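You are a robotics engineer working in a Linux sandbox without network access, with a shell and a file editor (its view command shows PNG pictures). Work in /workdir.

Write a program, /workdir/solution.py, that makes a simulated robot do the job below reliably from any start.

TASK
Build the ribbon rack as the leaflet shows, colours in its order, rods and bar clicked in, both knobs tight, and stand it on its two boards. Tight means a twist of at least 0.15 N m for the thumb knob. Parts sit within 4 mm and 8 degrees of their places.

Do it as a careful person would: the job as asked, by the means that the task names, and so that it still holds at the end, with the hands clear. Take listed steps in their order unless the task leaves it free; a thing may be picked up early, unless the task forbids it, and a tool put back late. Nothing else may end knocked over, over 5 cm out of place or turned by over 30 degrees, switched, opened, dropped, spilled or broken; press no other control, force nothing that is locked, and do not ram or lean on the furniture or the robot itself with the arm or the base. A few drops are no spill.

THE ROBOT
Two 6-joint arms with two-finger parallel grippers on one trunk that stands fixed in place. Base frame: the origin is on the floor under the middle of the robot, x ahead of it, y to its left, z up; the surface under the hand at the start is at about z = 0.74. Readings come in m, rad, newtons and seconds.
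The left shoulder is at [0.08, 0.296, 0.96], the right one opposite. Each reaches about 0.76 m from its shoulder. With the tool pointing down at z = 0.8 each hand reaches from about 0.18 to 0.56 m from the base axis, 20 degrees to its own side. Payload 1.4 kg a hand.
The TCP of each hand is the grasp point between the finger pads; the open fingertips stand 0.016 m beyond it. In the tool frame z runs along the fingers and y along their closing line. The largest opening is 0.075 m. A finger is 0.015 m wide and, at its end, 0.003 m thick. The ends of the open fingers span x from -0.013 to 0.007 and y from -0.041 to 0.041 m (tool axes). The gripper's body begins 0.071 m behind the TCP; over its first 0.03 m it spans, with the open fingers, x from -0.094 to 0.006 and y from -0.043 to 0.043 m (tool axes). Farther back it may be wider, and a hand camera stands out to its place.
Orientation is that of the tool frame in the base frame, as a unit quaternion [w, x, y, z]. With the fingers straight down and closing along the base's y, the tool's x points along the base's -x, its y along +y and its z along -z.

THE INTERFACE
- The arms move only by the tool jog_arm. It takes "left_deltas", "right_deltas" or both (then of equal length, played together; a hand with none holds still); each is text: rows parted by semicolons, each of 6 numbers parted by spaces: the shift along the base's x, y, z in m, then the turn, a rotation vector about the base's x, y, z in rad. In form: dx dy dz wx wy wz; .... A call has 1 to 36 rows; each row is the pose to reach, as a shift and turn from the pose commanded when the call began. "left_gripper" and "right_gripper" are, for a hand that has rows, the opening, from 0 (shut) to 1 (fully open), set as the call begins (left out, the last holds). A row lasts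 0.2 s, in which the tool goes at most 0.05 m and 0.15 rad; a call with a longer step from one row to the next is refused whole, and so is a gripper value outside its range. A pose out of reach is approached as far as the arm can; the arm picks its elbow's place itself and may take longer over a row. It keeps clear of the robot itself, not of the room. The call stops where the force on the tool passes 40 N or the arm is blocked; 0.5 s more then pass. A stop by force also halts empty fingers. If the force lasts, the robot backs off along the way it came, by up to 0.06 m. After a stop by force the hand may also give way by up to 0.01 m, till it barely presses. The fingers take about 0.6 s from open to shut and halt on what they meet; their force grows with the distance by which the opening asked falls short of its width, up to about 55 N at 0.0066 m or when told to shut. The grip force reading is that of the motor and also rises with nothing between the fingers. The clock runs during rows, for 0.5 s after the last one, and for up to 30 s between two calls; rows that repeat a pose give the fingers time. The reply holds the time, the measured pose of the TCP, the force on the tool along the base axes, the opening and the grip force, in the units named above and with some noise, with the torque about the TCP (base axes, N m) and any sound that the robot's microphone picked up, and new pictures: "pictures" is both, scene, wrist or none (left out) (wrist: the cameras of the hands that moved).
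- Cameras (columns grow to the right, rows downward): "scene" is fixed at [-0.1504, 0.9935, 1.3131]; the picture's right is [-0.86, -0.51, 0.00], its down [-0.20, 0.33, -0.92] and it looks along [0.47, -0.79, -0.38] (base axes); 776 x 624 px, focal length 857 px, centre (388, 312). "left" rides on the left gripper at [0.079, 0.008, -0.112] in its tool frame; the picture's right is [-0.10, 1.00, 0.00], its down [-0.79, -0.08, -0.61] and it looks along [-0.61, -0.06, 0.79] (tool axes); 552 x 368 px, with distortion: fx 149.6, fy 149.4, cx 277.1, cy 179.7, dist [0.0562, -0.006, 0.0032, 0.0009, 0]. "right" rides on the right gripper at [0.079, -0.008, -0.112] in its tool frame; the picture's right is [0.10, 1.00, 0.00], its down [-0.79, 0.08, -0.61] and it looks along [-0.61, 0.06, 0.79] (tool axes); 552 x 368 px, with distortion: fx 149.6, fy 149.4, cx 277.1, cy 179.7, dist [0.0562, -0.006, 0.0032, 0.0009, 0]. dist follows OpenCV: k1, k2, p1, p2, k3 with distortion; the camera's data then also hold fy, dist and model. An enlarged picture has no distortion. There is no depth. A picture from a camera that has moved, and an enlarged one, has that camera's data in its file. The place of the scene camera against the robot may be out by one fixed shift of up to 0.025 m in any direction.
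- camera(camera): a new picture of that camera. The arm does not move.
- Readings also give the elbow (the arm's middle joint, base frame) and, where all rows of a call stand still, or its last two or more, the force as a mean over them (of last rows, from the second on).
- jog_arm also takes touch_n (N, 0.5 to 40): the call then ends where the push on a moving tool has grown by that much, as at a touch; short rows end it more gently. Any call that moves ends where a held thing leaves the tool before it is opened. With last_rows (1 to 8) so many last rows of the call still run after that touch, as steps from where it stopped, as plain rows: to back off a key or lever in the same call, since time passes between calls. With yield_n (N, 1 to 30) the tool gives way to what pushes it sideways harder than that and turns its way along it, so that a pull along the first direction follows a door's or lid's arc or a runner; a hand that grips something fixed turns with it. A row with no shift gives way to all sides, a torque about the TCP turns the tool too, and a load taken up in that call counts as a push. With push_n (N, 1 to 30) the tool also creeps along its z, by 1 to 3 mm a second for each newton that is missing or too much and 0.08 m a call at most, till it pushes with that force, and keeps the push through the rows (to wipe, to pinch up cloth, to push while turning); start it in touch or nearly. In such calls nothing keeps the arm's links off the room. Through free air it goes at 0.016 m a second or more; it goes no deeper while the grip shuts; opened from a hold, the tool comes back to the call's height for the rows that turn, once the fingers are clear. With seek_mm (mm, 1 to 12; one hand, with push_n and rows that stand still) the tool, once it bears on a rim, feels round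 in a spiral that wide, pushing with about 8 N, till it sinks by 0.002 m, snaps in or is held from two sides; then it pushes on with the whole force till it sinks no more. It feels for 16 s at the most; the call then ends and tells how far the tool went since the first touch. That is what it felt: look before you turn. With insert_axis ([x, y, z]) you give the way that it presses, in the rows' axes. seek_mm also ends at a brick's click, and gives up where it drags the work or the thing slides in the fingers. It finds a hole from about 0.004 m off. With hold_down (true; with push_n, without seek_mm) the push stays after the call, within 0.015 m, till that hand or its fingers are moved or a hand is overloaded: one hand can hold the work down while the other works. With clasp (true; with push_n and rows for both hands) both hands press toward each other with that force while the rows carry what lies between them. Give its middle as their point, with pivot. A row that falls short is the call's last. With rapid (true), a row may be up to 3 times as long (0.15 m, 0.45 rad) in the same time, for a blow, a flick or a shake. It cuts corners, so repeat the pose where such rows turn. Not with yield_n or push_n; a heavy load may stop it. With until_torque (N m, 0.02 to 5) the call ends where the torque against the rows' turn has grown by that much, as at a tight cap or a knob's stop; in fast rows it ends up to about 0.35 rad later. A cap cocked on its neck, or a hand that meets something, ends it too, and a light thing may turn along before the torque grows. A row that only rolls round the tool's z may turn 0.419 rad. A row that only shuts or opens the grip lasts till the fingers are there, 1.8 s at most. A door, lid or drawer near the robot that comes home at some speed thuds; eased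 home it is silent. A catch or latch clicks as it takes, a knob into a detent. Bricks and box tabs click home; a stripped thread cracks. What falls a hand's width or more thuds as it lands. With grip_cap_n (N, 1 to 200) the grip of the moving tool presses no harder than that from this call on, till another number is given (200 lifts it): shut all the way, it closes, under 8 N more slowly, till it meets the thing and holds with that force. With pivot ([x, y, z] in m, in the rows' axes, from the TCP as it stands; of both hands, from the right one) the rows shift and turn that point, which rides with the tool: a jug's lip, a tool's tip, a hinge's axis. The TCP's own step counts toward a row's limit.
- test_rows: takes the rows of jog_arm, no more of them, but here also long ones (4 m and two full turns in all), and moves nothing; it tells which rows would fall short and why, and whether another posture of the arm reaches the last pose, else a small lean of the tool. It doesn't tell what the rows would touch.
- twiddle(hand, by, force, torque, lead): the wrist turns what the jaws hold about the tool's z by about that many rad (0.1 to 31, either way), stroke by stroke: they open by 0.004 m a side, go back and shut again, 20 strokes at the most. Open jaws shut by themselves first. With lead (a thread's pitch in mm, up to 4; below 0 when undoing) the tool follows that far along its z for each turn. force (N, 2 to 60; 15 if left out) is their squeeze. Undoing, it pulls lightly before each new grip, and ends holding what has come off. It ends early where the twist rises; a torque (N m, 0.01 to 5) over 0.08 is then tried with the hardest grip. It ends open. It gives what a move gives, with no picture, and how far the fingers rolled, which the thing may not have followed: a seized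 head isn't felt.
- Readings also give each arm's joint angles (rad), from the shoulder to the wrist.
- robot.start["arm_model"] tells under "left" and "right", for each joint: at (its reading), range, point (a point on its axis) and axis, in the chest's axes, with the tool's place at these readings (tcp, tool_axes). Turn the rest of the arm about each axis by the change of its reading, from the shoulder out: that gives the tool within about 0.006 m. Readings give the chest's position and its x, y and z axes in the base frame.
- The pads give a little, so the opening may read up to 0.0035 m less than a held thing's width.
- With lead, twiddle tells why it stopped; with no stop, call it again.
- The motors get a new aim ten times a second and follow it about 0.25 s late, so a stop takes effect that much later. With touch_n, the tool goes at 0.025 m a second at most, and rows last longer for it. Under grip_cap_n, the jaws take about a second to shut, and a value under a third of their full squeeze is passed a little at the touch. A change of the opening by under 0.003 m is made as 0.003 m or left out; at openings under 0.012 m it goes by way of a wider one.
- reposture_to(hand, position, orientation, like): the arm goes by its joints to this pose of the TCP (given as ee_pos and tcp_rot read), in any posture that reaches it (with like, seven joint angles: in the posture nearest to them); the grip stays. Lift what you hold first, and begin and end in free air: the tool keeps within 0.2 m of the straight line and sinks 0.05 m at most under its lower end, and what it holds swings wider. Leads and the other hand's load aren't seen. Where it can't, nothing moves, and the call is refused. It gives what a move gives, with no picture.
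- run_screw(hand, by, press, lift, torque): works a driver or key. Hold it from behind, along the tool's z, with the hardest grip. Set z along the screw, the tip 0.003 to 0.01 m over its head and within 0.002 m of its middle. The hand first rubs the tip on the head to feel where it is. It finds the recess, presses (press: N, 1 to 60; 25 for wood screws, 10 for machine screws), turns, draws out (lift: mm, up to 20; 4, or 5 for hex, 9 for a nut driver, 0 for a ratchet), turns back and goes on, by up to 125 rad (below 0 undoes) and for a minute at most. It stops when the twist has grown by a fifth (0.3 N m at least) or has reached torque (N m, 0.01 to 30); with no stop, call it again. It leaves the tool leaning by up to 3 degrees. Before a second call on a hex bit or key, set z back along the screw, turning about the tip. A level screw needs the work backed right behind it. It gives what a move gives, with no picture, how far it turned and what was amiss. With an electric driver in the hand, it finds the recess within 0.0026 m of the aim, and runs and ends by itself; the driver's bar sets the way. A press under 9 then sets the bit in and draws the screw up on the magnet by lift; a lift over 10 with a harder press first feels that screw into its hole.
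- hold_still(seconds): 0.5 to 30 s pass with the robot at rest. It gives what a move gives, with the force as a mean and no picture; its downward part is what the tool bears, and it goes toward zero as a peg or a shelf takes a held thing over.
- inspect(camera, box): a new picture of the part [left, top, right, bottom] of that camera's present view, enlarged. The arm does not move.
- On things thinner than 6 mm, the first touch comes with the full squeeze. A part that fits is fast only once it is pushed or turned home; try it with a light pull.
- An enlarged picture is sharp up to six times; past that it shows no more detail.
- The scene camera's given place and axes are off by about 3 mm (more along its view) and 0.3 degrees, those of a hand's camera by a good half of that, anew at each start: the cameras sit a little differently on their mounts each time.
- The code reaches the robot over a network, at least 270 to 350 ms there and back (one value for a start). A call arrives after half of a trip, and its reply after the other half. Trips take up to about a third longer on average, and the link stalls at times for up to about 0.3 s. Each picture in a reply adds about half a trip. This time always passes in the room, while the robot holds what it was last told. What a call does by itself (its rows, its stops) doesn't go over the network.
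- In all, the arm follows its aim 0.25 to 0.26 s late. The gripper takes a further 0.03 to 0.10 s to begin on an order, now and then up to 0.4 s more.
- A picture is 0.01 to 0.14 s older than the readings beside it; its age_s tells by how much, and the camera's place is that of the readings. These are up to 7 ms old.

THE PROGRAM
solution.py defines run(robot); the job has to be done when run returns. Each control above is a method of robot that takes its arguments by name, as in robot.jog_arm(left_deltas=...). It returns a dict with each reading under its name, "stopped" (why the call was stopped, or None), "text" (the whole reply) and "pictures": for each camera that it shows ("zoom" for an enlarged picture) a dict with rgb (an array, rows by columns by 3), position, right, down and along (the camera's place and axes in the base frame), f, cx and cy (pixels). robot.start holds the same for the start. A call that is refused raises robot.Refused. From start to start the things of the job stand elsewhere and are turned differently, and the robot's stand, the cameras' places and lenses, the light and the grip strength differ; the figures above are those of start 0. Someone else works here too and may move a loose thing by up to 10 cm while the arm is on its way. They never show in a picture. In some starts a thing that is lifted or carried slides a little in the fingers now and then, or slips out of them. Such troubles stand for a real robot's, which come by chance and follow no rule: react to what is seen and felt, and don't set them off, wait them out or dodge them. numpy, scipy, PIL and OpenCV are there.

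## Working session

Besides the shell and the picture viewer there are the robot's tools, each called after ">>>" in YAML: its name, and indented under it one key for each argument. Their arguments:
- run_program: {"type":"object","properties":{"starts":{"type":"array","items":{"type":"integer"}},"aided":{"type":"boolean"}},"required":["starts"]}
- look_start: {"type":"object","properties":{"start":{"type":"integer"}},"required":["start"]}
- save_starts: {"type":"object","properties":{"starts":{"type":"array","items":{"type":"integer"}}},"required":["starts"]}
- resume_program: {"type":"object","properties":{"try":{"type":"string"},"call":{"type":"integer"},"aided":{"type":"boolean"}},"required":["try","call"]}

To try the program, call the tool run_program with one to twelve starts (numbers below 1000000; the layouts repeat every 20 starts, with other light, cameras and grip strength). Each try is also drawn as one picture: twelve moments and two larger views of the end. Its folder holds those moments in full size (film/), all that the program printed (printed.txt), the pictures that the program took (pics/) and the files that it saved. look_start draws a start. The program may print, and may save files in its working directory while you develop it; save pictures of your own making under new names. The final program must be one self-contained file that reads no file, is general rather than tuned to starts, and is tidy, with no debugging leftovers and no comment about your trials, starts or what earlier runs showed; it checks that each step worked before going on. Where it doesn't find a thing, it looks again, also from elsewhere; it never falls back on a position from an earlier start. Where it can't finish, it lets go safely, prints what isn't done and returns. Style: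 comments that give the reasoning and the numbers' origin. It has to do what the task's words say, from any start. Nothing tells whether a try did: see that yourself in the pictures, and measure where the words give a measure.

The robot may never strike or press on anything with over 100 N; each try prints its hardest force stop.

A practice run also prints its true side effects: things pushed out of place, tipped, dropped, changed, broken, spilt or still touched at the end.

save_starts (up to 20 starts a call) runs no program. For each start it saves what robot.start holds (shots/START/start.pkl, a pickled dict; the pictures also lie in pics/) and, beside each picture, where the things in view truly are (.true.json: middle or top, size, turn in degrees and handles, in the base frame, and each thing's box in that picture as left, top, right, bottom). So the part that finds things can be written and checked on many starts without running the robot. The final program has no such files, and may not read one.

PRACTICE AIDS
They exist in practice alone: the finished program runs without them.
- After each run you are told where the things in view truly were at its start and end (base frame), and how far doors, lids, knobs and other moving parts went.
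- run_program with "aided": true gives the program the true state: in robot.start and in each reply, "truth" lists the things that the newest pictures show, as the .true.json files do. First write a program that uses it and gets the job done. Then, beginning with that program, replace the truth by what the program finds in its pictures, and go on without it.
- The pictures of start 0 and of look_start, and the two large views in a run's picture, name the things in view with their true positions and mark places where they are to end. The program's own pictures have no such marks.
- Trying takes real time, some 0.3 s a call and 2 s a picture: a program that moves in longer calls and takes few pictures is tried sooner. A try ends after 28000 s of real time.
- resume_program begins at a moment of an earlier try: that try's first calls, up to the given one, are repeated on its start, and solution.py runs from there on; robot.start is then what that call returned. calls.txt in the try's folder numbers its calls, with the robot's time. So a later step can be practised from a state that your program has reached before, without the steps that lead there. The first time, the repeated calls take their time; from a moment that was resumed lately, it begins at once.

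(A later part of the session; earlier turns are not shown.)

```bash
cd /workdir && cat src/f_find.py src/d_vision.py
```

```text
# ---------------------------------------------------------------------------------------------------------------------
# Finding the parts and keeping track of them.

def hull(pixels):
    return cv2.convexHull(pixels.astype(np.float32))


def centroid(outline):
    moments = cv2.moments(outline)
    return np.float32([moments["m10"], moments["m01"]]) / max(moments["m00"], 1e-6)


def overlap(first, second):
    """Share of their joint area that two convex outlines have in common when they are centred on each other."""
    common = cv2.intersectConvexConvex(first - centroid(first), second - centroid(second))[0]
    return common / max(cv2.contourArea(first) + cv2.contourArea(second) - common, 1)


def rests(part, on_side, step):
    """Poses of a part on a floor at the origin, `step` degrees apart. An upright rod stands in a socket."""
    yaws = [pose(axes=turn(angle * DEG * UP)) for angle in range(0, 360, step)]
    if on_side:
        return [yaw @ pose(part.skin[:, 0].max() * UP, turn([0, np.pi / 2, 0])) for yaw in yaws]
    return [pose(SOCKET * (part.kind == "rod") * UP)] if part.round else yaws


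class Bench:
    """The arms and the parts."""

    def __init__(self, robot):
        self.robot, self.belief = robot, Belief()
        belief = self.belief
        self.left, self.right = Arm(robot, belief, "left"), Arm(robot, belief, "right")
        self.arms = [self.left, self.right]
        self.base = Part(belief, "board", "teal board", board_shape("teal", 4.5 * MM), "teal")
        self.lid = Part(belief, "board", "closing board", board_shape("wood", 4 * MM), "wood")
        self.bar = Part(belief, "rod", "guide bar", rod_shape("metal", 5.5 * MM, PIN), "metal")
        self.rods = [Part(belief, "rod", "rod", rod_shape("wood", 6 * MM, STUD), "wood") for _ in range(2)]
        self.rolls = {colour: Part(belief, "roll", colour + " roll", roll_shape(colour), colour)
                      for colour in ROLL_HEIGHTS}
        self.knobs = [Part(belief, "knob", "knob", knob_shape(), "knob") for _ in range(2)]
        self.parts = [self.base, self.lid, self.bar, *self.rods, *self.rolls.values(), *self.knobs]
        self.trays = [Part(belief, "tray", "tray", tray_shape(length * MM), "metal") for length in (335, 300)]
        self.plate = Part(belief, "robot", "plate", [PLATE], "black")
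        self.leaflet = np.array([0.5, -0.5])    # least x of its foot and y of its right end, from the rod tray
        self.surveyed = False
        self.random = np.random.default_rng(0)

    def solids(self):
        hands = [part for arm in self.arms for part in arm.fingers + [arm.body]]
        return hands + [self.plate] + [part for part in self.parts if part.found]

    def riders(self, carrier):
        return [part for part in self.parts if part.found and part.rides_on(carrier)]

    def place_trays(self):
        """The parts have fixed places on their trays, so they tell where the trays and the leaflet are."""
        centres = np.array([roll.position[:2] for roll in self.rolls.values()])
        middle = centres.mean(axis=0)
        along = np.linalg.svd(centres - middle)[2][0]
        # The three sockets stand in a row across the rod tray, 112 mm beyond its middle.
        first, second, third = sorted(self.rods + [self.bar], key=lambda rod: rod.position[1])
        axes = turn((yaw_of(third.position - first.position) - np.pi / 2) * UP)
        frames = (pose([*middle, TABLE], turn(yaw_of(along) * UP)),
                  pose([*(second.position - 112 * MM * axes[:, 0])[:2], TABLE], axes))
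        # Each shares the errors of a part on it, so that it follows as those are found out.
        for tray, part, frame in zip(self.trays, (self.rolls["green"], second), frames):
            tray.assume(part, inverse(part.pose) @ frame, np.zeros(6))
            tray.attach(None)
        self.surveyed = True
        # The leaflet stands at least 65 mm behind the sockets, and ends at most 100 mm to the right of the middle one.
        self.leaflet = (second.position - self.trays[1].position)[:2] + [65 * MM, -100 * MM]
        for part in self.parts:
            self.place_leaflet(part)

    def place_leaflet(self, part):
        """The leaflet stands behind all parts but those to its right, which leave room for a hand beside it."""
        (foot, end), skin = self.leaflet, put(part.pose, part.skin) - self.trays[1].position
        x, y = skin.mean(axis=0)[:2]
        if y > end + 40 * MM:
            self.leaflet[0] = max(foot, skin[:, 0].max() + 10 * MM)
        elif x > foot - 65 * MM:
            self.leaflet[1] = max(end, y + 85 * MM)

    def floor(self, point):
        """Height of the table, or of a tray's floor, at a point."""
        spots = [put(inverse(tray.pose), [*point[:2], TRAY]) for tray in self.trays]
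        inside = any((tray.shape[0].planes @ [*spot, 1]).max() < 0 for tray, spot in zip(self.trays, spots))
        return TRAY if inside else TABLE

    def pass_mark(self, part):
        """Share of a part's visible edges that a picture has to show; fewer of the grey bar on its grey tray."""
        return 0.5 if part is self.bar and part.sunk else 0.6

    def see(self, picture, part):
        """Learns from the part's look in a picture, if it is about where it is thought to be."""
        match = Match(picture, part, [] if part.kind == "hand" else self.solids())
        if match.quality < self.pass_mark(part) or match.surprise > 5:
            return False
        match.accept()
        return True

    def look(self, arm, *parts, also=(), margin=10):
        """One picture enlarged on the parts; tells for each whether it was seen."""
        shown = [*parts, *(fixed for fixed in [self.bar, *self.rods, self.lid] if fixed.parent in parts)]
        picture = arm.picture(np.concatenate([part.edges(arm.camera.position)["at"] for part in shown]), margin)
        if self.bar in parts and self.bar.sunk:
            # Bare metal shows only faintly, so the wooden rods beside it first narrow down where it can be.
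            for rod in self.rods:
                self.see(picture, rod)
        seen = [self.see(picture, part) for part in parts]
        for part in also:
            self.see(picture, part)
        return seen

    def patches(self, picture, whole):
        """Outlines of the patches in the paints of these parts, as far as no other thing accounts for them."""
        paints = [whole[0].paint] + [part.paint for part in whole if part.paint not in ("metal", "black")]
        mask = np.max([picture.paint(paint) for paint in paints], axis=0) > 0.5
        for known in self.solids() + self.trays:
            points = put(inverse(picture.camera.pose) @ known.pose, known.skin)
            if known not in whole and points[:, 2].min() > 0:
                outline, area = hull(picture.lens.project(points)).astype(int), np.zeros(mask.shape, np.uint8)
                if known.kind != "tray":
                    cv2.fillConvexPoly(area, outline, 1)
                if paints == ["metal"]:
                    # Any thing's outline may look like a streak.
                    mask &= cv2.polylines(area, [outline], True, 1, 7) == 0
                else:
                    mask &= cv2.dilate(area, np.ones((3, 3))) * picture.paint(known.paint, lenient=True) < 0.5
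        # On the rack, the rolls' cream rims part one paint from the next.
        mask = cv2.morphologyEx(mask.astype(np.uint8), cv2.MORPH_CLOSE, np.ones((5, 5) if whole[1:] else (1, 1)))
        labels = cv2.connectedComponents(mask)[1]
        return [hull(np.argwhere(labels == label)[:, ::-1] + 0.5)
                for label in np.flatnonzero(np.bincount(labels.ravel()) >= 15)[1:]]

    def guesses(self, picture, part):
        """For each of the likeliest patches, the few poses of a loose part that would explain it."""
        if part is self.bar and not part.fallen:
            # Bare metal has no colour to go by, but the tray's three sockets are evenly spaced in a row.
            first, second = (rod.pose for rod in self.rods)
            ends = [[shifted(a, a[:3, 3] - b[:3, 3])] for a, b in ((first, second), (second, first))]
            return ends if all(rod.found for rod in self.rods) else []
        whole = [part] + self.riders(part)
        # A rod's tenon and stud do not show its paint.
        coats = [each.skin[(each.skin[:, 2] >= 0) & (each.skin[:, 2] <= SPAN)] for each in whole]
        coat = np.concatenate([put(inverse(part.pose) @ each.pose, points)
                               for each, points in zip(whole, coats)])[::len(whole)]
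        ways = rests(part, False, 10) + rests(part, True, 10) * (part.fallen and part.kind != "board")
        # All that belongs to the job lies within this part of the table.
        low, high, groups = [0.12, -0.7], [0.68, 0.47], []
        if part is self.bar and self.surveyed:
            # Farther out, the edges of the leaflet and of the furniture would pass for bare metal.
            rolls, rods = (tray.position for tray in self.trays)
            low, high = [0.12, rods[1] - 0.2], [rods[0] + self.leaflet[0], rolls[1]]
        for patch in self.patches(picture, whole):
            rated = []
            for rest in ways:
                middle = put(rest, coat).mean(axis=0)
                spot = picture.on_level(centroid(patch), TABLE + middle[2])
                if np.all((low < spot[:2]) & (spot[:2] < high)):
                    floor = self.floor(spot) if self.surveyed else TABLE if part is self.base else TRAY
                    guess = shifted(rest, [*(spot - middle)[:2], floor])
                    drawn = hull(picture.project(put(guess, coat)))
                    centred = shifted(guess, spot - picture.on_level(centroid(drawn), spot[2]))
                    rated.append((overlap(patch, drawn), centred))
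            rated.sort(key=lambda pair: -pair[0])
            group = []
            for share, guess in rated:
                distinct = all(np.linalg.norm(twist_between(guess, kept)[3:]) > 1 for kept in group)
                if distinct and share > max(0.25, 0.7 * rated[0][0]):
                    group.append(guess)
            if group:
                groups.append((rated[0][0], group))
        return [group for share, group in sorted(groups, key=lambda pair: -pair[0])[:4]]

    def cloud(self, without):
        """Points on the surfaces of all other things."""
        things = [thing for thing in self.solids() + self.trays if thing not in without]
        return np.concatenate([put(thing.pose, thing.skin) for thing in things])

    def variants(self, part, guess, eye):
        """Poses to start a match from, each with its doubt. Some of a fallen part's patch may have been missed, and
        it may lie aslant where there is something to prop it up."""
        # A knob, or a part that has been moved, may lie on the table or on a tray.
        height = 2.5 if part.kind == "knob" or self.surveyed else 0.5
        flat = doubt(40, height, 1 if part.kind == "rod" else 0.2, 30)
        yield guess, flat
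        shape, cloud = Block(part.skin[::3]), self.cloud([part] + self.riders(part))
        middle, floor = put(guess, part.skin.mean(axis=0)), put(guess, part.skin)[:, 2].min()
        for slide, tilt in self.random.normal(size=(15 * part.fallen, 2, 3)):
            frame = shifted(guess, guess[:3, :3] @ (slide * np.ptp(part.skin, axis=0) / 10) * [1, 1, 0])
            if shape.distance(put(inverse(frame), cloud)) > 4 * MM:
                yield frame, flat
            else:
                frame = swivelled(frame, middle, tilt * [8, 8, 2] * DEG)
                rise = floor - put(frame, part.skin)[:, 2].min()
                yield shifted(frame, rise * (eye - middle) / (eye - middle)[2]), doubt(40, 4, 5, 30)

    def tie_bar(self):
        """Takes in that the bar stands in line with the rods, and as far from the nearer one as that from the other."""
        def observe():
            return (sum(share * rod.sway(rod.position)[:3] for rod, share in shares), weight,
                    -weight @ sum(share * rod.position for rod, share in shares))

        near, far = sorted(self.rods, key=lambda rod: np.linalg.norm(rod.position - self.bar.position))
        shares, weight = ((self.bar, 1), (near, -2), (far, 1)), np.eye(3) / (0.5 * MM) ** 2
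        self.belief.learn(observe)

    def spot(self, arm, part, groups):
        """Checks guesses at a loose part's pose, with one enlarged picture for each group, and takes the best."""
        def suppose(frame, sigma):
            part.assume(None, frame, sigma)
            part.sunk = part.kind == "rod" and not part.on_side
            if part is self.bar and not part.fallen:
                self.tie_bar()

        part.found, riders = False, self.riders(part)
        quality, best = 0, None
        for group in groups:
            points = np.concatenate([put(guess, part.skin) for guess in group])
            picture = arm.picture(points, margin=14 + 2 * len(riders) + 10 * part.fallen)
            for start in [start for guess in group for start in self.variants(part, guess, arm.camera.position)]:
                suppose(*start)
                match = Match(picture, part, self.solids(), doubt(7, 7, 7, 5))
                if match.quality > max(quality, self.pass_mark(part) + 0.1):
                    # Where other things hide much of a part, the rest could be anything, unless it fits very well.
                    shown = match.count / max(len(Outline(picture, part, riders).points), 1)
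                    if shown > (0.4 if match.quality > 0.9 else 0.6):
                        quality, best = match.quality, (start, match)
            if quality > 0.8:
                break
        if best is not None:
            suppose(*best[0])
            best[1].accept()
            part.found = True
# ---------------------------------------------------------------------------------------------------------------------
# Pictures, and matching parts in them.

def soft(value, limit, width):
    """A soft test of value > limit."""
    return np.clip((value - limit) / width + 0.5, 0, 1)


def sample(image, pixels):
    """Values between the pixels; a pixel's middle lies at half coordinates."""
    return map_coordinates(image, [pixels[..., 1] - 0.5, pixels[..., 0] - 0.5], order=1, mode="nearest")


def white_balance(rgb):
    """Gains that make the table grey: it is the bright, nearly colourless area in the picture's upper half."""
    upper = rgb[:len(rgb) // 2].reshape(-1, 3).astype(np.float32)
    bright = upper.max(axis=1)
    table = (bright > np.percentile(bright, 60)) & (upper.min(axis=1) > 0.7 * bright)
    white = np.median(upper[table], axis=0) if table.any() else np.ones(3)
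    return (white.mean() / white).astype(np.float32)


class Lens:
    """Maps points in a camera's own axes to pixels and back."""

    def __init__(self, data):
        self.focal = np.array([data["f"], data.get("fy", data["f"])])
        self.centre = np.array([data["cx"], data["cy"]])
        self.distortion = np.array(data.get("dist", np.zeros(5)), float)
        self.size = np.array(data["rgb"].shape[1::-1])

    def distort(self, flat):
        k1, k2, p1, p2, k3 = self.distortion
        x, y = flat[..., 0], flat[..., 1]
        r2 = x * x + y * y
        bulge = 1 + np.minimum(r2, 5) * (k1 + np.minimum(r2, 5) * (k2 + np.minimum(r2, 5) * k3))
        return np.stack([x * bulge + 2 * p1 * x * y + p2 * (r2 + 2 * x * x),
                         y * bulge + p1 * (r2 + 2 * y * y) + 2 * p2 * x * y], axis=-1)

    def project(self, points):
        return self.distort(points[..., :2] / np.maximum(points[..., 2:], 1e-3)) * self.focal + self.centre

    def rays(self, pixels):
        target = (np.asarray(pixels, float) - self.centre) / self.focal
        flat = target.copy()
        for _ in range(8):
            flat += 0.9 * (target - self.distort(flat))
        return np.concatenate([flat, np.ones(flat.shape[:-1] + (1,))], axis=-1)


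class Picture:
    """One picture of a hand's camera. It is valid until that arm moves."""

    def __init__(self, data, camera, gains):
        self.lens, self.camera = Lens(data), camera
        self.rgb = data["rgb"].astype(np.float32) * gains
        self.hsv = cv2.cvtColor(cv2.GaussianBlur(self.rgb, (0, 0), 0.8) / 255, cv2.COLOR_RGB2HSV)
        self.white = np.percentile(self.hsv[..., 2], 90)
        self.cache = {}

    def project(self, points):
        return self.lens.project(put(inverse(self.camera.pose), points))

    def on_level(self, pixels, height):
        """Where the pixels' rays meet a level plane (far away for rays that do not)."""
        rays = self.lens.rays(pixels) @ self.camera.pose[:3, :3].T
        eye = self.camera.position
        return eye + rays * ((height - eye[2]) / np.minimum(rays[..., 2:], -1e-3))

    def paint(self, name, lenient=False):
        """How well each pixel fits a paint, from 0 to 1. The lenient test is for a part whose place is known. In a
        hand's shadow all is very dark, so that black is only what is darker than its neighbours, and the bluish room
        light shifts a pale hue by up to 25 degrees; the glossy teal looks half as strong at a grazing angle."""
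        if (name, lenient) not in self.cache:
            hue, saturation, value = np.moveaxis(self.hsv, 2, 0)
            value = value / self.white
            if name in ("black", "finger"):
                limit = 0.4
                if lenient and name == "black":
                    limit = np.minimum(limit, 1.5 * cv2.erode(value, np.ones((17, 17))) + 0.07)
                fit = soft(limit, value, 0.35 * limit)
            elif name == "metal":
                # In an overview: a thin streak, lighter or darker than what is round it.
                closed, opened = (cv2.morphologyEx(value, way, np.ones((5, 5)))
                                  for way in (cv2.MORPH_CLOSE, cv2.MORPH_OPEN))
                fit = soft(closed - opened, 0.06, 0.02)
            else:
                (middle, tolerance, least), darkest = PAINTS[name], 0.16
                if lenient:
                    tolerance += 18 if name == "pink" else 8
                    least, darkest = least / 2 if name == "teal" else least, 0.04
                off = np.abs((hue - middle + 180) % 360 - 180)
                fit = soft(tolerance, off, 6) * soft(saturation, least, 0.1) * soft(value, darkest, 0.05)
            self.cache[name, lenient] = fit
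        return self.cache[name, lenient]

    def grain(self, blur):
        """Edge strength by direction (xx, xy, yy), capped so that faint edges count nearly as much as bold ones."""
        if blur not in self.cache:
            smooth = cv2.GaussianBlur(self.rgb, (0, 0), 1.2)
            dx, dy = (cv2.Sobel(smooth, -1, a, b, scale=0.125) for a, b in ((1, 0), (0, 1)))
            tensor = np.stack([(dx * dx).sum(2), (dx * dy).sum(2), (dy * dy).sum(2)], axis=2)
            tensor /= tensor[..., :1] + tensor[..., 2:] + 16
            self.cache[blur] = cv2.GaussianBlur(tensor, (0, 0), blur)
        return self.cache[blur]

    def painted(self, points, inside, outside):
        """How well the pixels on both sides of edges fit their paint. Bare metal may look like anything but wood."""
        result = np.ones(inside.shape[:-1])
        for name in set(points["paint"]):
            these = points["paint"] == name
            if name == "metal":
                result[these] -= 0.9 * sample(self.paint("wood"), inside[these])
            else:
                fit, border = self.paint(name, lenient=True), points["border"][these, None]
                result[these] = sample(fit, inside[these]) * (1 - 0.7 * border * sample(fit, outside[these]))
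        return result


class Outline:
    """A part's visible edges in a picture, and how they move with a twist of the part."""

    SPACING = 4     # pixels between edge points; closer ones would tell nothing new

    def __init__(self, picture, part, others):
        eye, origin = picture.camera.position, part.position
        # What is fixed to the teal board is matched along with it, as the board itself comes to be mostly hidden.
        whole = [part] + [other for other in others if other.parent is part and other.kind in ("rod", "board")]
        points = np.concatenate([piece.edges(eye) for piece in whole])
        pixels = picture.project(points["at"])
        keep = np.all((pixels > 4) & (pixels < picture.lens.size - 4), axis=1)
        points, pixels = points[keep], pixels[keep]
        cells = np.c_[np.floor(pixels / self.SPACING), points["border"]]
        keep = np.sort(np.unique(cells, axis=0, return_index=True)[1])
        points = points[keep]
        # A part's own pieces are shrunk and the sight lines ended early, so that an edge does not hide itself.
        short = points["at"] + 2.5 * MM * unit(eye - points["at"])
        hidden = np.zeros(len(points), bool)
        for other in {*whole, *others}:
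            hidden |= other.hides(eye, short, (-0.2 if other in whole else 0.6) * MM)
        points = points[~hidden]
        pixels, step = picture.project(points["at"]), 0.1 * MM
        by_shift = np.stack([picture.project(points["at"] + step * e) - pixels for e in np.eye(3)], axis=2) / step
        by_turn = np.cross((points["at"] - origin)[:, None, :], by_shift)
        along = unit(np.einsum("nij,nj->ni", by_shift, points["along"]))
        normals = np.c_[along[:, 1], -along[:, 0]]
        normals *= np.sign(np.einsum("ni,nij,nj->n", normals, by_shift, points["out"]))[:, None]
        # Two edges that run side by side a few pixels apart would be mistaken for each other.
        across, lengthwise = (np.abs(axes @ pixels.T - (axes * pixels).sum(axis=1)[:, None])
                              for axes in (normals, along))
        parallel = np.abs(normals @ normals.T) > 0.97
        keep = ~(parallel & (across > 0.8) & (across < 3.5) & (lengthwise < self.SPACING)).any(axis=1)
        self.points, self.pixels, self.normals = points[keep], pixels[keep], normals[keep]
        self.motion = np.concatenate([by_shift, by_turn], axis=2)[keep]
        self.slopes = np.einsum("ni,nij->nj", self.normals, self.motion)
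        # Points along a long side all say the same; those on ends, corners and holes are worth more. An edge between
        # two faces of one paint shows only in some light, and bare metal mirrors what is round it.
        worth = (parallel & (across < 4))[keep].sum(axis=1) ** -0.6
        worth *= np.where(self.points["border"], 1, 0.2) * np.where(self.points["paint"] == "metal", 0.5, 1)
        self.worth = worth / max(worth.sum(), 1e-9)

    def rate(self, picture, twists, blur):
        """A rough score for each of many twists."""
        few = np.searchsorted(np.cumsum(self.worth), (np.arange(100) + 0.5) / 100)
        normals = self.normals[few, None]
        pixels = self.pixels[few, None] + np.einsum("nij,mj->nmi", self.motion[few], twists)
        column, row = np.moveaxis(np.clip(pixels, 0, picture.lens.size - 1).astype(int), 2, 0)
        tensor = picture.grain(blur)[row, column]
        x, y = normals[..., 0], normals[..., 1]
        across = tensor[..., 0] * x * x + 2 * tensor[..., 1] * x * y + tensor[..., 2] * y * y
        gap = (1.5 + blur / 2) * normals
        return (across * (0.1 + picture.painted(self.points[few], pixels - gap, pixels + gap))).mean(axis=0)

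    def roughly(self, picture, spread):
        """The best twist within a covariance, by sampling ever more closely round the best samples."""
        random = np.random.default_rng(0)
        values, vectors = np.linalg.eigh(spread)
        root = vectors * np.sqrt(np.maximum(values, 0))
        reach = np.sqrt(np.mean(np.square(self.slopes @ root).sum(axis=1)))
        best, scale = np.zeros((1, 6)), 1.3
        while True:
            blur = int(np.clip(reach * scale / 4, 1, 6))
            trials = best[random.integers(len(best), size=500)] + scale * random.normal(size=(500, 6))
            trials = np.r_[best, trials]
            scores = self.rate(picture, trials @ root.T, blur) * np.exp(-np.square(trials).sum(axis=1) / 150)
            best, scale = trials[np.argsort(-scores)[:8]], scale / 2.2
            if reach * scale < 0.7:
                return root @ best[0]

    def measure(self, picture, window):
        """For each point: how far off along its normal the edge really is, and how sure that is."""
        steps = np.arange(-window - 4, window + 4.1, 0.5)
        normals = self.normals[:, None]
        line = self.pixels[:, None] + steps[None, :, None] * normals
        sideways = normals[..., ::-1] * [1, -1]
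        profile = np.stack([sum(sample(picture.rgb[..., c], line + k * sideways) for k in (-1, 0, 1)) / 3
                            for c in range(3)], axis=2)
        slope = 2 * np.linalg.norm(gaussian_filter1d(profile, 1.6, axis=1, order=1), axis=2)
        peak = (slope >= np.roll(slope, 1, axis=1)) & (slope > np.roll(slope, -1, axis=1)) & (np.abs(steps) <= window)
        sure = peak * soft(slope, 3, 4) * picture.painted(self.points, line - 2.5 * normals, line + 2.5 * normals)
        pick = (sure * np.sqrt(slope) * np.exp(-np.square(steps / window))).argmax(axis=1)
        pick = np.clip(pick, 5, len(steps) - 6)
        rows = np.arange(len(pick))
        # The lens blurs light, not the picture's gamma-coded values: the edge is the middle of the step in light.
        light = (profile[rows[:, None], pick[:, None] + np.arange(-5, 6)] / 255) ** 2.2
        rise = np.maximum(np.einsum("nsc,nc->ns", np.diff(light, axis=1), light[:, -1] - light[:, 0]), 0) ** 2
        middle = rise @ (np.arange(10) - 4.5) / np.maximum(rise.sum(axis=1), 1e-20) / 2
        return steps[pick] + middle, sure[rows, pick]


class Match:
    """Fits one part in one picture, starting from the estimate. Nothing is changed until `accept`."""

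    EDGE_NOISE = 0.35                           # pixels
    INDEPENDENT = 40                            # neighbouring points share their errors: count at most this many
    FLOOR = doubt(0.12, 0.12, 0.08, 0.08)       # the shapes and the lens are known no better

    def __init__(self, picture, part, others, search=None):
        self.part, self.camera, self.quality, self.count = part, picture.camera, 0.0, 0
        start, sway = part.local, self.sway()
        self.spread = sway @ part.belief.cov @ sway.T + np.diag(self.FLOOR ** 2)
        self.twist = np.zeros(6)
        spread = self.spread
        if search is not None:
            spread = np.linalg.inv(np.linalg.inv(spread) + np.diag(search ** -2.0))
        base, carrier = part.pose, pose() if part.parent is None else part.parent.pose
        try:
            for window in (None, 5, 3, 2):
                part.local = inverse(carrier) @ nudged(base, self.twist)
                self.outline = Outline(picture, part, others)
                self.count = len(self.outline.points)
                if self.count < 10:
                    self.quality = 0.0
                    return
                if window is None:
                    self.twist = self.outline.roughly(picture, spread)
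                else:
                    self.refine(picture, window)
        finally:
            part.local = start
        self.pose = nudged(base, self.twist)

    def refine(self, picture, window):
        rough = self.part.rough * np.linalg.norm(self.outline.slopes[:, :3], axis=1).max()
        offsets, sure = self.outline.measure(picture, window + rough)
        # A seventh unknown takes up how much wider or narrower the blur makes the whole part look.
        slopes = np.c_[self.outline.slopes, np.ones(self.count)]
        offsets = offsets + slopes[:, :6] @ self.twist
        prior = np.zeros((7, 7))
        prior[:6, :6], prior[6, 6] = np.linalg.inv(self.spread), 0.25 ** -2
        solution = np.r_[self.twist, 0]
        for tolerance in np.geomspace(window, max(0.8, window / 3), 6) + 2 * rough:
            self.misses = offsets - slopes @ solution
            weights = sure / (1 + np.square(self.misses / tolerance)) ** 2
            weights *= min(1, self.INDEPENDENT / max(weights.sum(), 1e-9)) / (self.EDGE_NOISE + rough / 2) ** 2
            weight, pull = slopes.T @ (weights[:, None] * slopes), slopes.T @ (weights * offsets)
            solution = np.linalg.solve(weight + prior, pull)
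        self.twist = solution[:6]
        share = weight[:6, 6] / (weight[6, 6] + prior[6, 6])
        self.weight, self.pull = weight[:6, :6] - np.outer(share, weight[6, :6]), pull[:6] - share * pull[6]
        self.hits = (sure > 0.25) & (np.abs(self.misses) < 1.2 + rough)
        self.quality = self.hits @ self.outline.worth
        self.surprise = np.sqrt(self.twist @ prior[:6, :6] @ self.twist)

    def sway(self):
        return self.part.sway(self.part.position) - self.camera.sway(self.part.position)

    def accept(self):
        # What was measured is the part's pose against the camera, so it moves along as the camera's is corrected.
        damping = np.linalg.inv(np.eye(6) + self.weight @ np.diag(self.FLOOR ** 2))
        weight, slope = damping @ self.weight, damping @ (self.pull - self.weight @ self.twist)
        from_base = inverse(self.camera.pose)

        def observe():
            change = self.camera.pose @ from_base
            back = np.kron(np.eye(2), change[:3, :3].T)
            return back @ self.sway(), weight, slope + weight @ back @ twist_between(self.part.pose, change @ self.pose)

        self.part.belief.learn(observe)
```

```bash
cd /workdir && cat src/c_shapes.py src/g_plan.py
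```

```text
# ---------------------------------------------------------------------------------------------------------------------
# The parts' shapes, measured in enlarged pictures. z runs along the rods.

# Paint: hue in degrees, its tolerance, and the least saturation (about two thirds of what the part shows).
PAINTS = {"teal": (185, 22, 0.26), "wood": (31, 11, 0.25), "red": (-2, 13, 0.40), "orange": (22, 10, 0.42),
          "yellow": (48, 11, 0.45), "green": (133, 26, 0.26), "blue": (225, 16, 0.38), "purple": (269, 20, 0.30),
          "pink": (333, 14, 0.24), "knob": (2, 13, 0.24)}

# Boards: origin under the middle, x toward the square-cornered edge that they stand on, y away from the bar.
BOARD_WIDTH, BOARD_LENGTH, BOARD_THICK = 58 * MM, 172 * MM, 14 * MM
HOLES = {name: np.array([-3, y, 0]) * MM for name, y in (("bar", -68), ("middle", -16), ("far", 50))}
# Rods and bar: origin at the lower shoulder, which comes to rest on the teal board.
TENON, SPAN, STUD, PIN = 12 * MM, 92 * MM, 25 * MM, 12 * MM
ROLL_RADIUS = 26 * MM
ROLL_HEIGHTS = {"red": 18 * MM, "orange": 22 * MM, "yellow": 24 * MM, "green": 26 * MM,
                "purple": 26 * MM, "blue": 24 * MM, "pink": 22 * MM, "black": 18 * MM}
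KNOB_RADIUS, KNOB_FOOT, KNOB_HEIGHT = 12.7 * MM, 4 * MM, 15 * MM
TRAY_WIDTH, TRAY_RIM, SOCKET = 180 * MM, 11 * MM, 14 * MM

EDGE_STEP = 1 * MM
# One row for each point on an edge. `out` leads off the painted face; `border` tells that the paint ends there.
EDGE = np.dtype([("at", float, 3), ("along", float, 3), ("out", float, 3), ("paint", "U8"), ("border", bool)])


def edges(at, along, out, paint, border=True):
    result = np.zeros(len(at), EDGE)
    result["at"], result["along"], result["out"], result["paint"], result["border"] = at, along, out, paint, border
    return result


def circle(radius, centre=(0, 0), start=0.0, sweep=2 * np.pi):
    count = int(max(24, radius * sweep / EDGE_STEP))
    angles = start + sweep * (np.arange(count) + 0.5) / count
    return np.asarray(centre)[:2] + radius * np.c_[np.cos(angles), np.sin(angles)]


def screens(planes, eye, points):
    """Which points a convex body hides from the eye. It is given by its planes: normal . x + offset <= 0 inside."""
    at_eye = planes[:, :3] @ eye + planes[:, 3]
    closing = at_eye - (points @ planes[:, :3].T + planes[:, 3])
    share = at_eye / np.where(np.abs(closing) < 1e-12, 1e-12, closing)
    enter = np.where(closing >= 0, share, 0).max(axis=1)
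    leave = np.where(closing < 0, share, 1).min(axis=1)
    return np.maximum(enter, 0) < np.minimum(leave, 1)


class Prism:
    """A convex outline (anticlockwise) drawn out along z. `rims` tells whether its lower and upper rim show clearly."""

    def __init__(self, outline, low, high, paint, rims=(True, True)):
        self.low, self.high, self.paint, self.rims = low, high, paint, rims
        self.corners = np.c_[outline, np.zeros(len(outline))]
        sides = np.roll(self.corners, -1, axis=0) - self.corners
        self.normals = np.cross(unit(sides), UP)
        counts = np.maximum(1, np.round(np.linalg.norm(sides, axis=1) / EDGE_STEP)).astype(int)
        self.side = np.repeat(np.arange(len(sides)), counts)
        shares = np.concatenate([(np.arange(count) + 0.5) / count for count in counts])
        self.rim = self.corners[self.side] + shares[:, None] * sides[self.side]
        offsets = -(self.normals * self.corners).sum(axis=1)
        self.planes = np.r_[np.c_[self.normals, offsets], [[0, 0, 1, -high], [0, 0, -1, low]]]
        # The skin is a sparse set of points on the surface, for measuring how near a hand comes.
        loop = self.rim[::4]
        self.skin = np.concatenate([loop + z * UP for z in np.linspace(low, high, 2 + int((high - low) / (8 * MM)))]
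                                   + [loop[::2] * share + high * UP for share in (0.2, 0.6)])

    def edges(self, eye):
        facing = (self.normals * (eye - self.corners)).sum(axis=1) > 0
        front, out = facing[self.side], self.normals[self.side]
        found = []
        for height, way, clear in ((self.low, -1, self.rims[0]), (self.high, 1, self.rims[1])):
            face_seen = (eye[2] - height) * way > 0
            rim = edges(self.rim + height * UP, np.cross(UP, out), out if face_seen else way * UP, self.paint,
                        front != face_seen)
            found.append(rim[clear & (front | face_seen)])
        heights = np.arange(self.low + EDGE_STEP / 2, self.high, EDGE_STEP)[:, None]
        for corner in np.flatnonzero(facing != np.roll(facing, 1)):
            out = unit(self.normals[corner] + self.normals[corner - 1])
            found.append(edges(self.corners[corner] + heights * UP, UP, out, self.paint))
        return np.concatenate(found)


class Marking:
    """Edges that hide nothing: a ring on a face, or a traced line."""

    planes, skin = None, np.zeros((0, 3))

    def __init__(self, points, seen_from=None):
        self.points, self.seen_from = points, seen_from

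    def edges(self, eye):
        if self.seen_from is None:
            return self.points
        # A face that is seen at a grazing angle shows its markings too squashed to use.
        return self.points[unit(eye - self.points["at"]) @ self.seen_from > 0.2]


def drum(radius, low, high, paint, rims=(True, True)):
    return Prism(circle(radius), low, high, paint, rims)


def ring(radius, height, paint, painted_inside, centre=(0, 0), face=1):
    flat = circle(radius, centre)
    out = unit(np.c_[flat - np.asarray(centre)[:2], np.zeros(len(flat))])
    points = edges(np.c_[flat, np.full(len(flat), height)], np.cross(UP, out), out if painted_inside else -out, paint)
    return Marking(points, face * UP)


def board_shape(paint, bore):
    x, y, wide, tight = BOARD_WIDTH / 2, BOARD_LENGTH / 2, 24 * MM, 11.6 * MM
    outline = np.r_[[[x, -y], [x, y]], circle(wide, (wide - x, y - wide), np.pi / 2, np.pi / 2),
                    circle(tight, (tight - x, tight - y), np.pi, np.pi / 2)]
    # The paint ends at the foot of each hole's 1 mm chamfer.
    holes = [ring(bore, BOARD_THICK - 1 * MM, paint, False, centre) for centre in HOLES.values()]
    return [Prism(outline, 0, BOARD_THICK, paint)] + holes


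def rod_shape(paint, radius, tip):
    chamfer = 1.2 * MM
    return [drum(4 * MM, chamfer - TENON, 0, paint, (True, False)),
            drum(radius, 0, SPAN - chamfer, paint),
            ring(radius - chamfer, SPAN, paint, True),
            drum(3 * MM, SPAN, SPAN + tip - chamfer, "metal", (False, False)),
            drum(3 * MM - chamfer, SPAN + tip - chamfer / 2, SPAN + tip, "metal", (False, True))]


def roll_shape(colour):
    height = ROLL_HEIGHTS[colour]
    # Each face is a coloured ring between a cream hub and a cream rim.
    faces = [ring(radius, z, colour, inside, face=face) for radius, inside in ((11 * MM, False), (24 * MM, True))
             for z, face in ((height, 1), (0, -1))]
    return [drum(25.2 * MM, 2 * MM, height - 2 * MM, colour, (False, False))] + faces


def tray_shape(length):
    """Only the rim matters. Origin in the middle, x along the tray."""
    corners = np.array([[1, -1], [1, 1], [-1, 1], [-1, -1]]) * [length / 2, TRAY_WIDTH / 2]
    shape = Prism(corners, 0, TRAY_RIM, "metal")
    shape.skin = shape.rim[::3] + TRAY_RIM * UP
    return [shape]


def knob_shape():
    return [drum(KNOB_RADIUS, KNOB_FOOT, KNOB_HEIGHT - 0.8 * MM, "knob"), ring(3.3 * MM, KNOB_HEIGHT, "knob", False)]


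class Part(Frame):
    """A frame with a shape. It takes part in pictures only once it has been found."""

    def __init__(self, belief, kind, name, shape, paint):
        super().__init__(belief)
        self.kind, self.name, self.shape, self.paint = kind, name, shape, paint
        self.handle = kind      # what the fingers take it by; for the teal board that changes as the rack grows
        self.skin = np.concatenate([piece.skin for piece in shape])
        self.rough = 0.3 * MM if kind == "knob" else 0     # a knob's flutes stray this far from its outline
        self.round = kind in ("rod", "roll", "knob")
        self.found = False
        self.fallen = False     # it may lie on its side, or aslant on something
        self.sunk = False       # a rod's tenon is out of sight in a socket

    def loosen(self, sigma):
        if self.parent is None:
            # On the table, across and along mean level and upright, however the part lies.
            sigma = np.sqrt(np.kron(np.eye(2), self.local[:3, :3].T ** 2) @ sigma ** 2)
        # How a round part is turned about its axis neither shows nor matters.
        super().loosen(sigma * [1, 1, 1, 1, 1, not self.round])

    @property
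    def on_side(self):
        return abs(self.axis[2]) < 0.7

    def rides_on(self, carrier):
        return self.parent is carrier or isinstance(self.parent, Part) and self.parent.rides_on(carrier)

    def edges(self, eye):
        """The edges that face the eye, in base axes."""
        here = self.pose
        result = np.concatenate([piece.edges(put(inverse(here), eye)) for piece in self.shape[self.sunk:]])
        result["at"] = put(here, result["at"])
        result["along"] = result["along"] @ here[:3, :3].T
        result["out"] = result["out"] @ here[:3, :3].T
        return result

    def hides(self, eye, points, margin):
        """Which points lie behind this part, grown by `margin`."""
        back = inverse(self.pose)
        eye, points = put(back, eye), put(back, points)
        hidden = np.zeros(len(points), bool)
        for piece in self.shape:
            if piece.planes is not None:
                hidden |= screens(piece.planes - [0, 0, 0, margin], eye, points)
        return hidden


# ---------------------------------------------------------------------------------------------------------------------
# Choosing grips and ways that the arm can reach and that touch nothing.

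class Space:
    """What one arm has to keep clear of, as things now stand. The other hand can make room, so it counts only for a
    move that is about to be made. Plans keep margins, of which `slack` (0 to 1) gives up the most."""

    def __init__(self, bench, arm, without=(), moving=False, slack=0.0):
        self.arm, self.leaflet = arm, bench.leaflet + bench.trays[1].position[:2]
        self.finger_gap, self.body_gap = (2 - 2.5 * slack) * MM, (10 - 5 * slack) * MM
        self.joint_gap = 0.1 - 0.05 * slack
        self.cloud = bench.cloud([*without, *(thing for thing in bench.solids()
                                              if thing.rides_on(arm) or thing.kind == "hand" and not moving)])
        self.known = {}

    def gap(self, block, frame):
        """How far a block is from everything else. The leaflet leans back by about 0.3."""
        corners = put(frame, block.corners)
        low, high = corners.min(axis=0) - 30 * MM, corners.max(axis=0) + 30 * MM
        near = self.cloud[np.all((self.cloud > low) & (self.cloud < high), axis=1)]
        (foot, end), skin = self.leaflet, np.r_[corners, put(frame, block.skin)]
        heights = skin[:, 2] - TABLE
        from_leaflet = np.maximum(foot + 0.3 * heights - skin[:, 0], end - skin[:, 1]).min()
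        return min(block.distance(put(inverse(frame), near)), PLATE.distance(skin), heights.min(), from_leaflet)

    def room(self, hand, opening):
        """Clearance to spare for the fingers and for the rest of the hand."""
        fingers = min(self.gap(block, hand @ pose([0, side * opening / 2, 0]))
                      for side, blocks in FINGERS.items() for block in blocks)
        return fingers - self.finger_gap, min(self.gap(block, hand) for block in BODY) - self.body_gap

    def ease(self, hand, opening, rise):
        """How comfortably the hand comes down by `rise` to this pose: up to 3, or minus infinity if it cannot."""
        key = (opening, rise, *np.round(hand[:3].ravel(), 3))
            self.known[key] = -np.inf
            ends = [hand, shifted(hand, rise * UP)]
            leeway = min(self.arm.leeway(end) for end in ends)
            if leeway > self.joint_gap:
                fingers, body = np.min([self.room(end, opening) for end in ends], axis=0)
                eye, tip = put(hand, self.arm.mount[:3, 3]), put(hand, [[0, 0, 15 * MM]])
                if min(fingers, body) > 0 and not screens(PLATE.planes - [0, 0, 0, 5 * MM], eye, tip)[0]:
                    self.known[key] = np.minimum([leeway / 0.5, fingers / (5 * MM), body / (12 * MM)], 1).sum()
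                    self.known[key] -= 0.15 * abs(self.arm.solve(hand)[0][5])

    def way(self, start, goal, opening, load):
        """Corners of a way up, over and down, no higher than need be; or None. The load is a block in tool axes."""
        def spare(hand):
            gaps = self.room(hand, opening)
            return min(gaps if load is None else (*gaps, self.gap(load, hand) - 3 * MM))

        def clear(hand):
            # Moving fast, the arm strays by some millimetres; near the ends it may be as close as they are.
            need = min(8 * MM, *(gap + 0.1 * np.linalg.norm(hand[:3, 3] - at) - 1 * MM for at, gap in ends))
            return self.arm.leeway(hand) > least and spare(hand) > need

        def corner(hand, top, middle):
            # High up the arm reaches less far and the wrist bends more, and a tall thing may stand close by. So the
            # corner may have to be drawn in, out or aside, or the hand turned on its way up.
            inward = 50 * MM * unit((self.arm.points[0] - top[:3, 3]) * [1, 1, 0])
            drawn = [shifted(top, turn(angle * DEG * UP) @ inward) for angle in (0, 180, 90, 270)]
            for option in (top, *drawn, pose(top[:3, 3], halfway)):
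                if all(map(clear, steps(middle, option, 12 * MM) + steps(hand, option, 12 * MM))):
                    return option

        ends = [(hand[:3, 3], spare(hand)) for hand in (start, goal)]
        # The shortest turn of the hand may lead through the last joint's stop; the mean of the joints does not.
        halfway = self.arm.kinematics((self.arm.solve(start)[0] + self.arm.solve(goal)[0]) / 2)[0][:3, :3]
        least = min(0.05, self.arm.leeway(start) - 0.02)
        for height in np.arange(min(start[2, 3], goal[2, 3]), 1.1, 20 * MM):
            tops = [shifted(hand, max(height - hand[2, 3], 0) * UP) for hand in (start, goal)]
            middle = pose((tops[0] + tops[1])[:3, 3] / 2, halfway)
            if clear(middle):
                first, last = corner(start, tops[0], middle), corner(goal, tops[1], middle)
                if first is not None and last is not None:
                    return first, middle, last, goal
        return None


def bulk(parts, hand):
    """One block round all these parts, in the axes of a hand; None for no parts."""
    return Block(np.concatenate([put(inverse(hand) @ part.pose, part.skin[::3]) for part in parts])) if parts else None


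def spun(frame):
    """The poses of a round part that differ only in how it is turned about its axis."""
    return [frame @ pose(axes=turn(angle * DEG * UP)) for angle in range(0, 360, 15)]


def pinch(point, yaw, pitch):
    """A hand's pose with the middle of its pads' last 18 mm at a point."""
    axes = tool_axes(yaw, pitch * DEG)
    return pose(point - axes @ [-2 * MM, 0, 8 * MM], axes)


def grips(part):
    """Ways to take a part from above, in its own axes: the hand's pose and a mark against it. A leaning hand reaches
    farther, an upright one nearer."""
    def at(along, height, yaw, pitch):
        # The fingertips' lowest corner stays about 4 mm above what the part lies on.
        return pinch(np.array([0, along, height + 4.5 * abs(np.sin(pitch * DEG))]) * MM, yaw, pitch)

    if part.handle in ("board", "lid"):
        under = pose((part.handle == "lid") * (BOARD_THICK + SPAN) * UP)
        return [(under @ at(along, 12.5, yaw, pitch), abs(along) / 60 + abs(pitch - 10) / 60)
                for along in (0, -20, 20, -40, 40) for yaw in (np.pi / 2, -np.pi / 2)
                for pitch in (-10, 0, 10, 20, 30, 38)]
    if part.handle == "stud":
        # The jaws close along the rack, which keeps it level. The closing board leaves them only the stud's tip.
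        under = pose(HOLES["middle"] + (BOARD_THICK + SPAN) * UP)
        return [(under @ at(0, height, yaw, pitch), height / 20 + abs(pitch - 10) / 60)
                for height in (12.5, 25.5) for yaw in (0, np.pi) for pitch in (0, 10, 20)]
    if part.on_side:
        # The fingertips have to lean back, or the hand would end level when it has turned the part upright. The other
        # grips serve to lay it down in a better way first. On a rod the fingertips go as near to the floor as they may.
        level = pose(axes=turn(yaw_of(-part.pose[2, :2]) * UP) @ turn([0, -np.pi / 2, 0]))
        spots = (58 * MM, 76 * MM, 40 * MM) if part.kind == "rod" else (part.skin[:, 2].mean(),)
        lift = max(0, 11.8 * MM - part.skin[:, 0].max())
        return [(level @ pinch(np.array([along, 0, lift]), yaw, pitch), abs(pitch + 28) / 100)
                for along in spots for yaw in (0, np.pi) for pitch in (-34, -28, -22, -16, 0, 15, 28)]
    height, pitches, best = {"rod": (58, (12, 22, 32), 22), "roll": (12.5, (-18, -8, 0, 8, 18, 28), 12),
                             "knob": (12.5, (-15, 0, 12, 24), 0)}[part.kind]
    return [(frame @ at(0, height, 0, pitch), abs(pitch - best) / 40) for frame in spun(pose()) for pitch in pitches]


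def girth(part):
    """A part's width between the fingers, and the opening to come and go with."""
    width = {"board": BOARD_WIDTH, "rod": 11.5 * MM, "roll": 2 * ROLL_RADIUS, "knob": 2 * KNOB_RADIUS,
             "stud": 6 * MM, "lid": BOARD_WIDTH, "edge": BOARD_THICK}[part.handle]
    return width, min(OPENING, width + 16 * MM)


def stroke(arm, knob):
    """Poses of a hand on a knob, 0.1 rad apart, for the longest turn to the right that the arm can make. An upright
    hand feels the twist best; one that leans a little reaches some 35 mm farther."""
    point, runs = knob.position + 13.5 * MM * UP, []
    for pitch in (0, 6):
        hands = [pinch(point, yaw_of(point - arm.points[0]) - step / 10, pitch) for step in range(-18, 19)]
        runs += [list(run) for reachable, run in groupby(hands, lambda hand: arm.leeway(hand) > 0.15) if reachable]
    return max(runs, key=len, default=[])


def tipped(point, yaw, angle):
    """The rack's pose when it is tipped about the teal board's square-cornered edge, whose middle is at `point`."""
    return pose(point, turn(yaw * UP) @ turn([0, angle, 0])) @ pose([-BOARD_WIDTH / 2, 0, 0])


# The rack is taken by the closing board's thickness, at the edge that ends on top. Midway between the rods, where its
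# weight is centred, the rolls leave room for a finger to go 14 mm deep.
RACK_PINCH = np.array([5 * MM - BOARD_WIDTH / 2, (HOLES["middle"][1] + HOLES["far"][1]) / 2, SPAN + 1.5 * BOARD_THICK])
RACK_GRIP = pose(RACK_PINCH, turn([0, -np.pi / 2, 0])) @ pinch(np.zeros(3), np.pi / 2, 5)


class Goal:
    """Where a part is to go: poses on a frame (None: the table) that would all do, and the height to come down from."""

    def __init__(self, onto, seats, rise):
        self.onto, self.seats, self.rise = onto, seats, rise

    def world(self, seat):
        return seat if self.onto is None else self.onto.pose @ seat

    def best(self, space, part, hold):
        """The ease of the best seat for a part that lies in the hand as `hold`, and that seat."""
        rated = [(space.ease(self.world(seat) @ inverse(hold), girth(part)[1], self.rise), seat) for seat in self.seats]
        return max([(-np.inf, None)] + rated, key=lambda pair: pair[0])
```

```bash
cd /workdir && cat tr.sh ev.sh ed.py w/pic.py; ls runs; ls runs/035_start75 | head -50; grep -n "=====\|stroke\|twist\|tight\|MISHAP" runs/035_start75/trace.txt | tail -70 | cut -c1-170
```

```text
#!/bin/bash
# tr.sh run from to : compact trace
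awk -v a=$2 -v b=$3 '{n=substr($1,2,length($1)-2)+0; if(n>=a && n<=b) print}' runs/$1/trace.txt | grep -v '  took' | sed -E "s/ +/ /g; s/\{'(left|right)_gripper': /{g /; s/jog_ //" | cut -c1-${4:-150}
#!/bin/bash
# ev.sh run [from to] : events
awk -v a=${2:-0} -v b=${3:-99999} '{n=substr($1,2,length($1)-2)+0; if(n>=a && n<=b) print}' runs/$1/trace.txt | grep "DROP\|MISHAP\|=====\|choose\|] find\|TROUBLE" | cut -c1-120 | awk -F'choose' '{ if (NF>1) {c++; if (c<=2) print; last=$0} else {if (c>2) print "  ... " c " chooses, last " last; c=0; print}}'
def sub(f,a,b,count=1):
    f='/workdir/src/'+f.removesuffix('.py')+'.py' if '/' not in f else f
    s=open(f).read(); assert s.count(a)==count,(f,a,s.count(a)); open(f,'w').write(s.replace(a,b))
def cut(f,start,end,new):
    f='/workdir/src/'+f.removesuffix('.py')+'.py' if '/' not in f else f
    s=open(f).read(); assert s.count(start)==1,(f,start,s.count(start)); i=s.index(start); j=len(s) if end is None else s.index(end,i); open(f,'w').write(s[:i]+new+s[j:])
# pic.py cols run:n ... -> w/m.png (raw picture of call n from the log; with 'v' suffix the overlay)
import sys,pickle,cv2,numpy as np
logs={}; tiles=[]
for a in sys.argv[2:]:
    r,n=a.split(':')
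    if n.endswith('v'): im=cv2.imread(f'/workdir/runs/{r}/v{int(n[:-1]):03d}.jpg')
    else:
        if r not in logs: logs[r]=pickle.load(open(f'/workdir/runs/{r}/log.pkl','rb'))
        im=cv2.imdecode(np.frombuffer(list(logs[r][int(n)][2]['pictures'].values())[0]['rgb'],np.uint8),1)[...,::-1].copy()
    im=cv2.resize(im,(552,368)); cv2.putText(im,a,(2,14),0,.5,(0,255,255)); tiles.append(im)
k=int(sys.argv[1]); tiles+=[tiles[0]*0]*(-len(tiles)%k)
cv2.imwrite('/workdir/w/m.png',np.vstack([np.hstack(tiles[i:i+k]) for i in range(0,len(tiles),k)]))
002_start4
003_start6
004_start4
005_start14
005_start16
005_start6
006_start14
007_start0
008_start0
009_start14
009_start4
010_start14
011_start14
012_start4
013_start14
014_start0
014_start14
015_start0
015_start14
016_start14
017_start14
018_start0
018_start4
018_start6
019_start4
020_start4
021_start4
022_start4
023_start18
023_start2
023_start5
023_start9
024_start1
024_start18
024_start3
024_start5
024_start7
024_start8
025_start1
025_start10
025_start11
025_start12
025_start13
025_start8
026_start15
026_start17
026_start19
027_start26
027_start35
027_start37
028_start30
028_start32
028_start36
029_start3
030_start30
031_start30
032_start30
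033_start41
033_start46
033_start48
033_start50
033_start51
033_start52
033_start53
033_start54
033_start56
033_start59
034_start60
034_start62
034_start63
034_start64
034_start65
034_start67
034_start69
034_start75
034_start77
034_start78
035_start75
calls.txt
ck000_finding_the_parts.pkl
ck023_laying_the_teal_board.pkl
ck064_clicking_the_guide_bar_into_the_bar_hole.pkl
ck095_clicking_the_rod_into_the_middle_hole.pkl
ck130_clicking_the_rod_into_the_far_hole.pkl
ck164_putting_on_the_purple_roll.pkl
ck193_putting_on_the_red_roll.pkl
ck217_putting_on_the_blue_roll.pkl
ck240_putting_on_the_orange_roll.pkl
ck265_putting_on_the_pink_roll.pkl
ck289_putting_on_the_yellow_roll.pkl
ck313_putting_on_the_black_roll.pkl
ck337_putting_on_the_green_roll.pkl
ck401_putting_on_the_closing_board.pkl
ck429_screwing_a_knob_onto_the_far_rod.pkl
ck536_screwing_a_knob_onto_the_middle_rod.pkl
ck640_standing_the_rack_up.pkl
ck664_end.pkl
film
film.png
log.pkl
pics
printed.txt
solution.py
trace.txt
v002.jpg
v004.jpg
v006.jpg
v007.jpg
v008.jpg
v009.jpg
v010.jpg
v011.jpg
v012.jpg
v013.jpg
v014.jpg
v016.jpg
v017.jpg
v018.jpg
v019.jpg
v020.jpg
v021.jpg
v022.jpg
v023.jpg
v026.jpg
v029.jpg
v032.jpg
v033.jpg
v035.jpg
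1:[0] ===== finding_the_parts t 0 cpu 0
43:[23] ===== laying_the_teal_board t 5 cpu 3
103:[64] ===== clicking_the_guide_bar_into_the_bar_hole t 121 cpu 6
168:[95] ===== clicking_the_rod_into_the_middle_hole t 197 cpu 8
235:[130] ===== clicking_the_rod_into_the_far_hole t 282 cpu 10
297:[164] ===== putting_on_the_purple_roll t 368 cpu 13
358:[193] ===== putting_on_the_red_roll t 447 cpu 16
411:[217] ===== putting_on_the_blue_roll t 504 cpu 19
466:[240] ===== putting_on_the_orange_roll t 557 cpu 22
523:[265] ===== putting_on_the_pink_roll t 618 cpu 25
579:[289] ===== putting_on_the_yellow_roll t 674 cpu 28
635:[313] ===== putting_on_the_black_roll t 731 cpu 31
690:[337] ===== putting_on_the_green_roll t 784 cpu 33
703:[345] MISHAP the green roll is not in the fingers
796:[355] MISHAP the green roll is not where it was
920:[365] MISHAP the green roll is not where it was
1066:[401] ===== putting_on_the_closing_board t 971 cpu 62
1137:[429] ===== screwing_a_knob_onto_the_far_rod t 1039 cpu 64
1206:[459] stroke 37 gap 4.18614698835648
1218:[468] stroke 37 gap 3.7310486837040644
1230:[477] stroke 37 gap 3.3105170936676265
1241:[485] stroke 37 gap 2.7703528303390774
1254:[495] stroke 37 gap 2.2019907545289383
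1266:[504] stroke 37 gap 1.8344685177275177
1279:[514] stroke 37 gap 1.37174982234811
1291:[523] stroke 37 gap 0.9513450438876618
1296:[527] twist [0.07 0.13 0.16] [-0.8 -0.2 28.6]
1298:[528] twist [0.12 0.14 0.15] [-0.5 -1.1 28.4]
1300:[529] twist [0.06 0.16 0.2 ] [-0.5  0.5 28.7]
1302:[530] twist [ 0.07 -0.02  0.23] [-2.5 -0.7 28.6]
1304:[531] twist [0.   0.05 0.25] [-1.  -0.7 28.7]
1312:[536] tight, gap -0.07215908873492612
1313:[536] ===== screwing_a_knob_onto_the_middle_rod t 1353 cpu 72
1383:[567] stroke 37 gap 3.9121173296460654
1394:[575] stroke 37 gap 3.5007026971316644
1406:[584] stroke 37 gap 3.3029398309895304
1418:[593] stroke 37 gap 2.8031258557960745
1429:[601] stroke 37 gap 2.252266842537291
1440:[609] stroke 37 gap 1.8823512840319672
1452:[618] stroke 37 gap 1.3837742555229386
1464:[627] stroke 37 gap 0.843875259868022
1469:[631] twist [0.13 0.13 0.05] [-0.7 -2.2 28.5]
1471:[632] twist [0.18 0.16 0.12] [-0.4 -2.5 29.3]
1473:[633] twist [0.09 0.23 0.2 ] [ 0.2 -1.5 28.2]
1475:[634] twist [0.01 0.23 0.29] [-1.3  0.3 28.4]
1477:[635] twist [0.1  0.12 0.3 ] [-1.1 -0.7 29. ]
1485:[640] tight, gap -0.08430416899645084
1486:[640] ===== standing_the_rack_up t 1649 cpu 80
1521:[664] ===== end t 1704 cpu 82
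```

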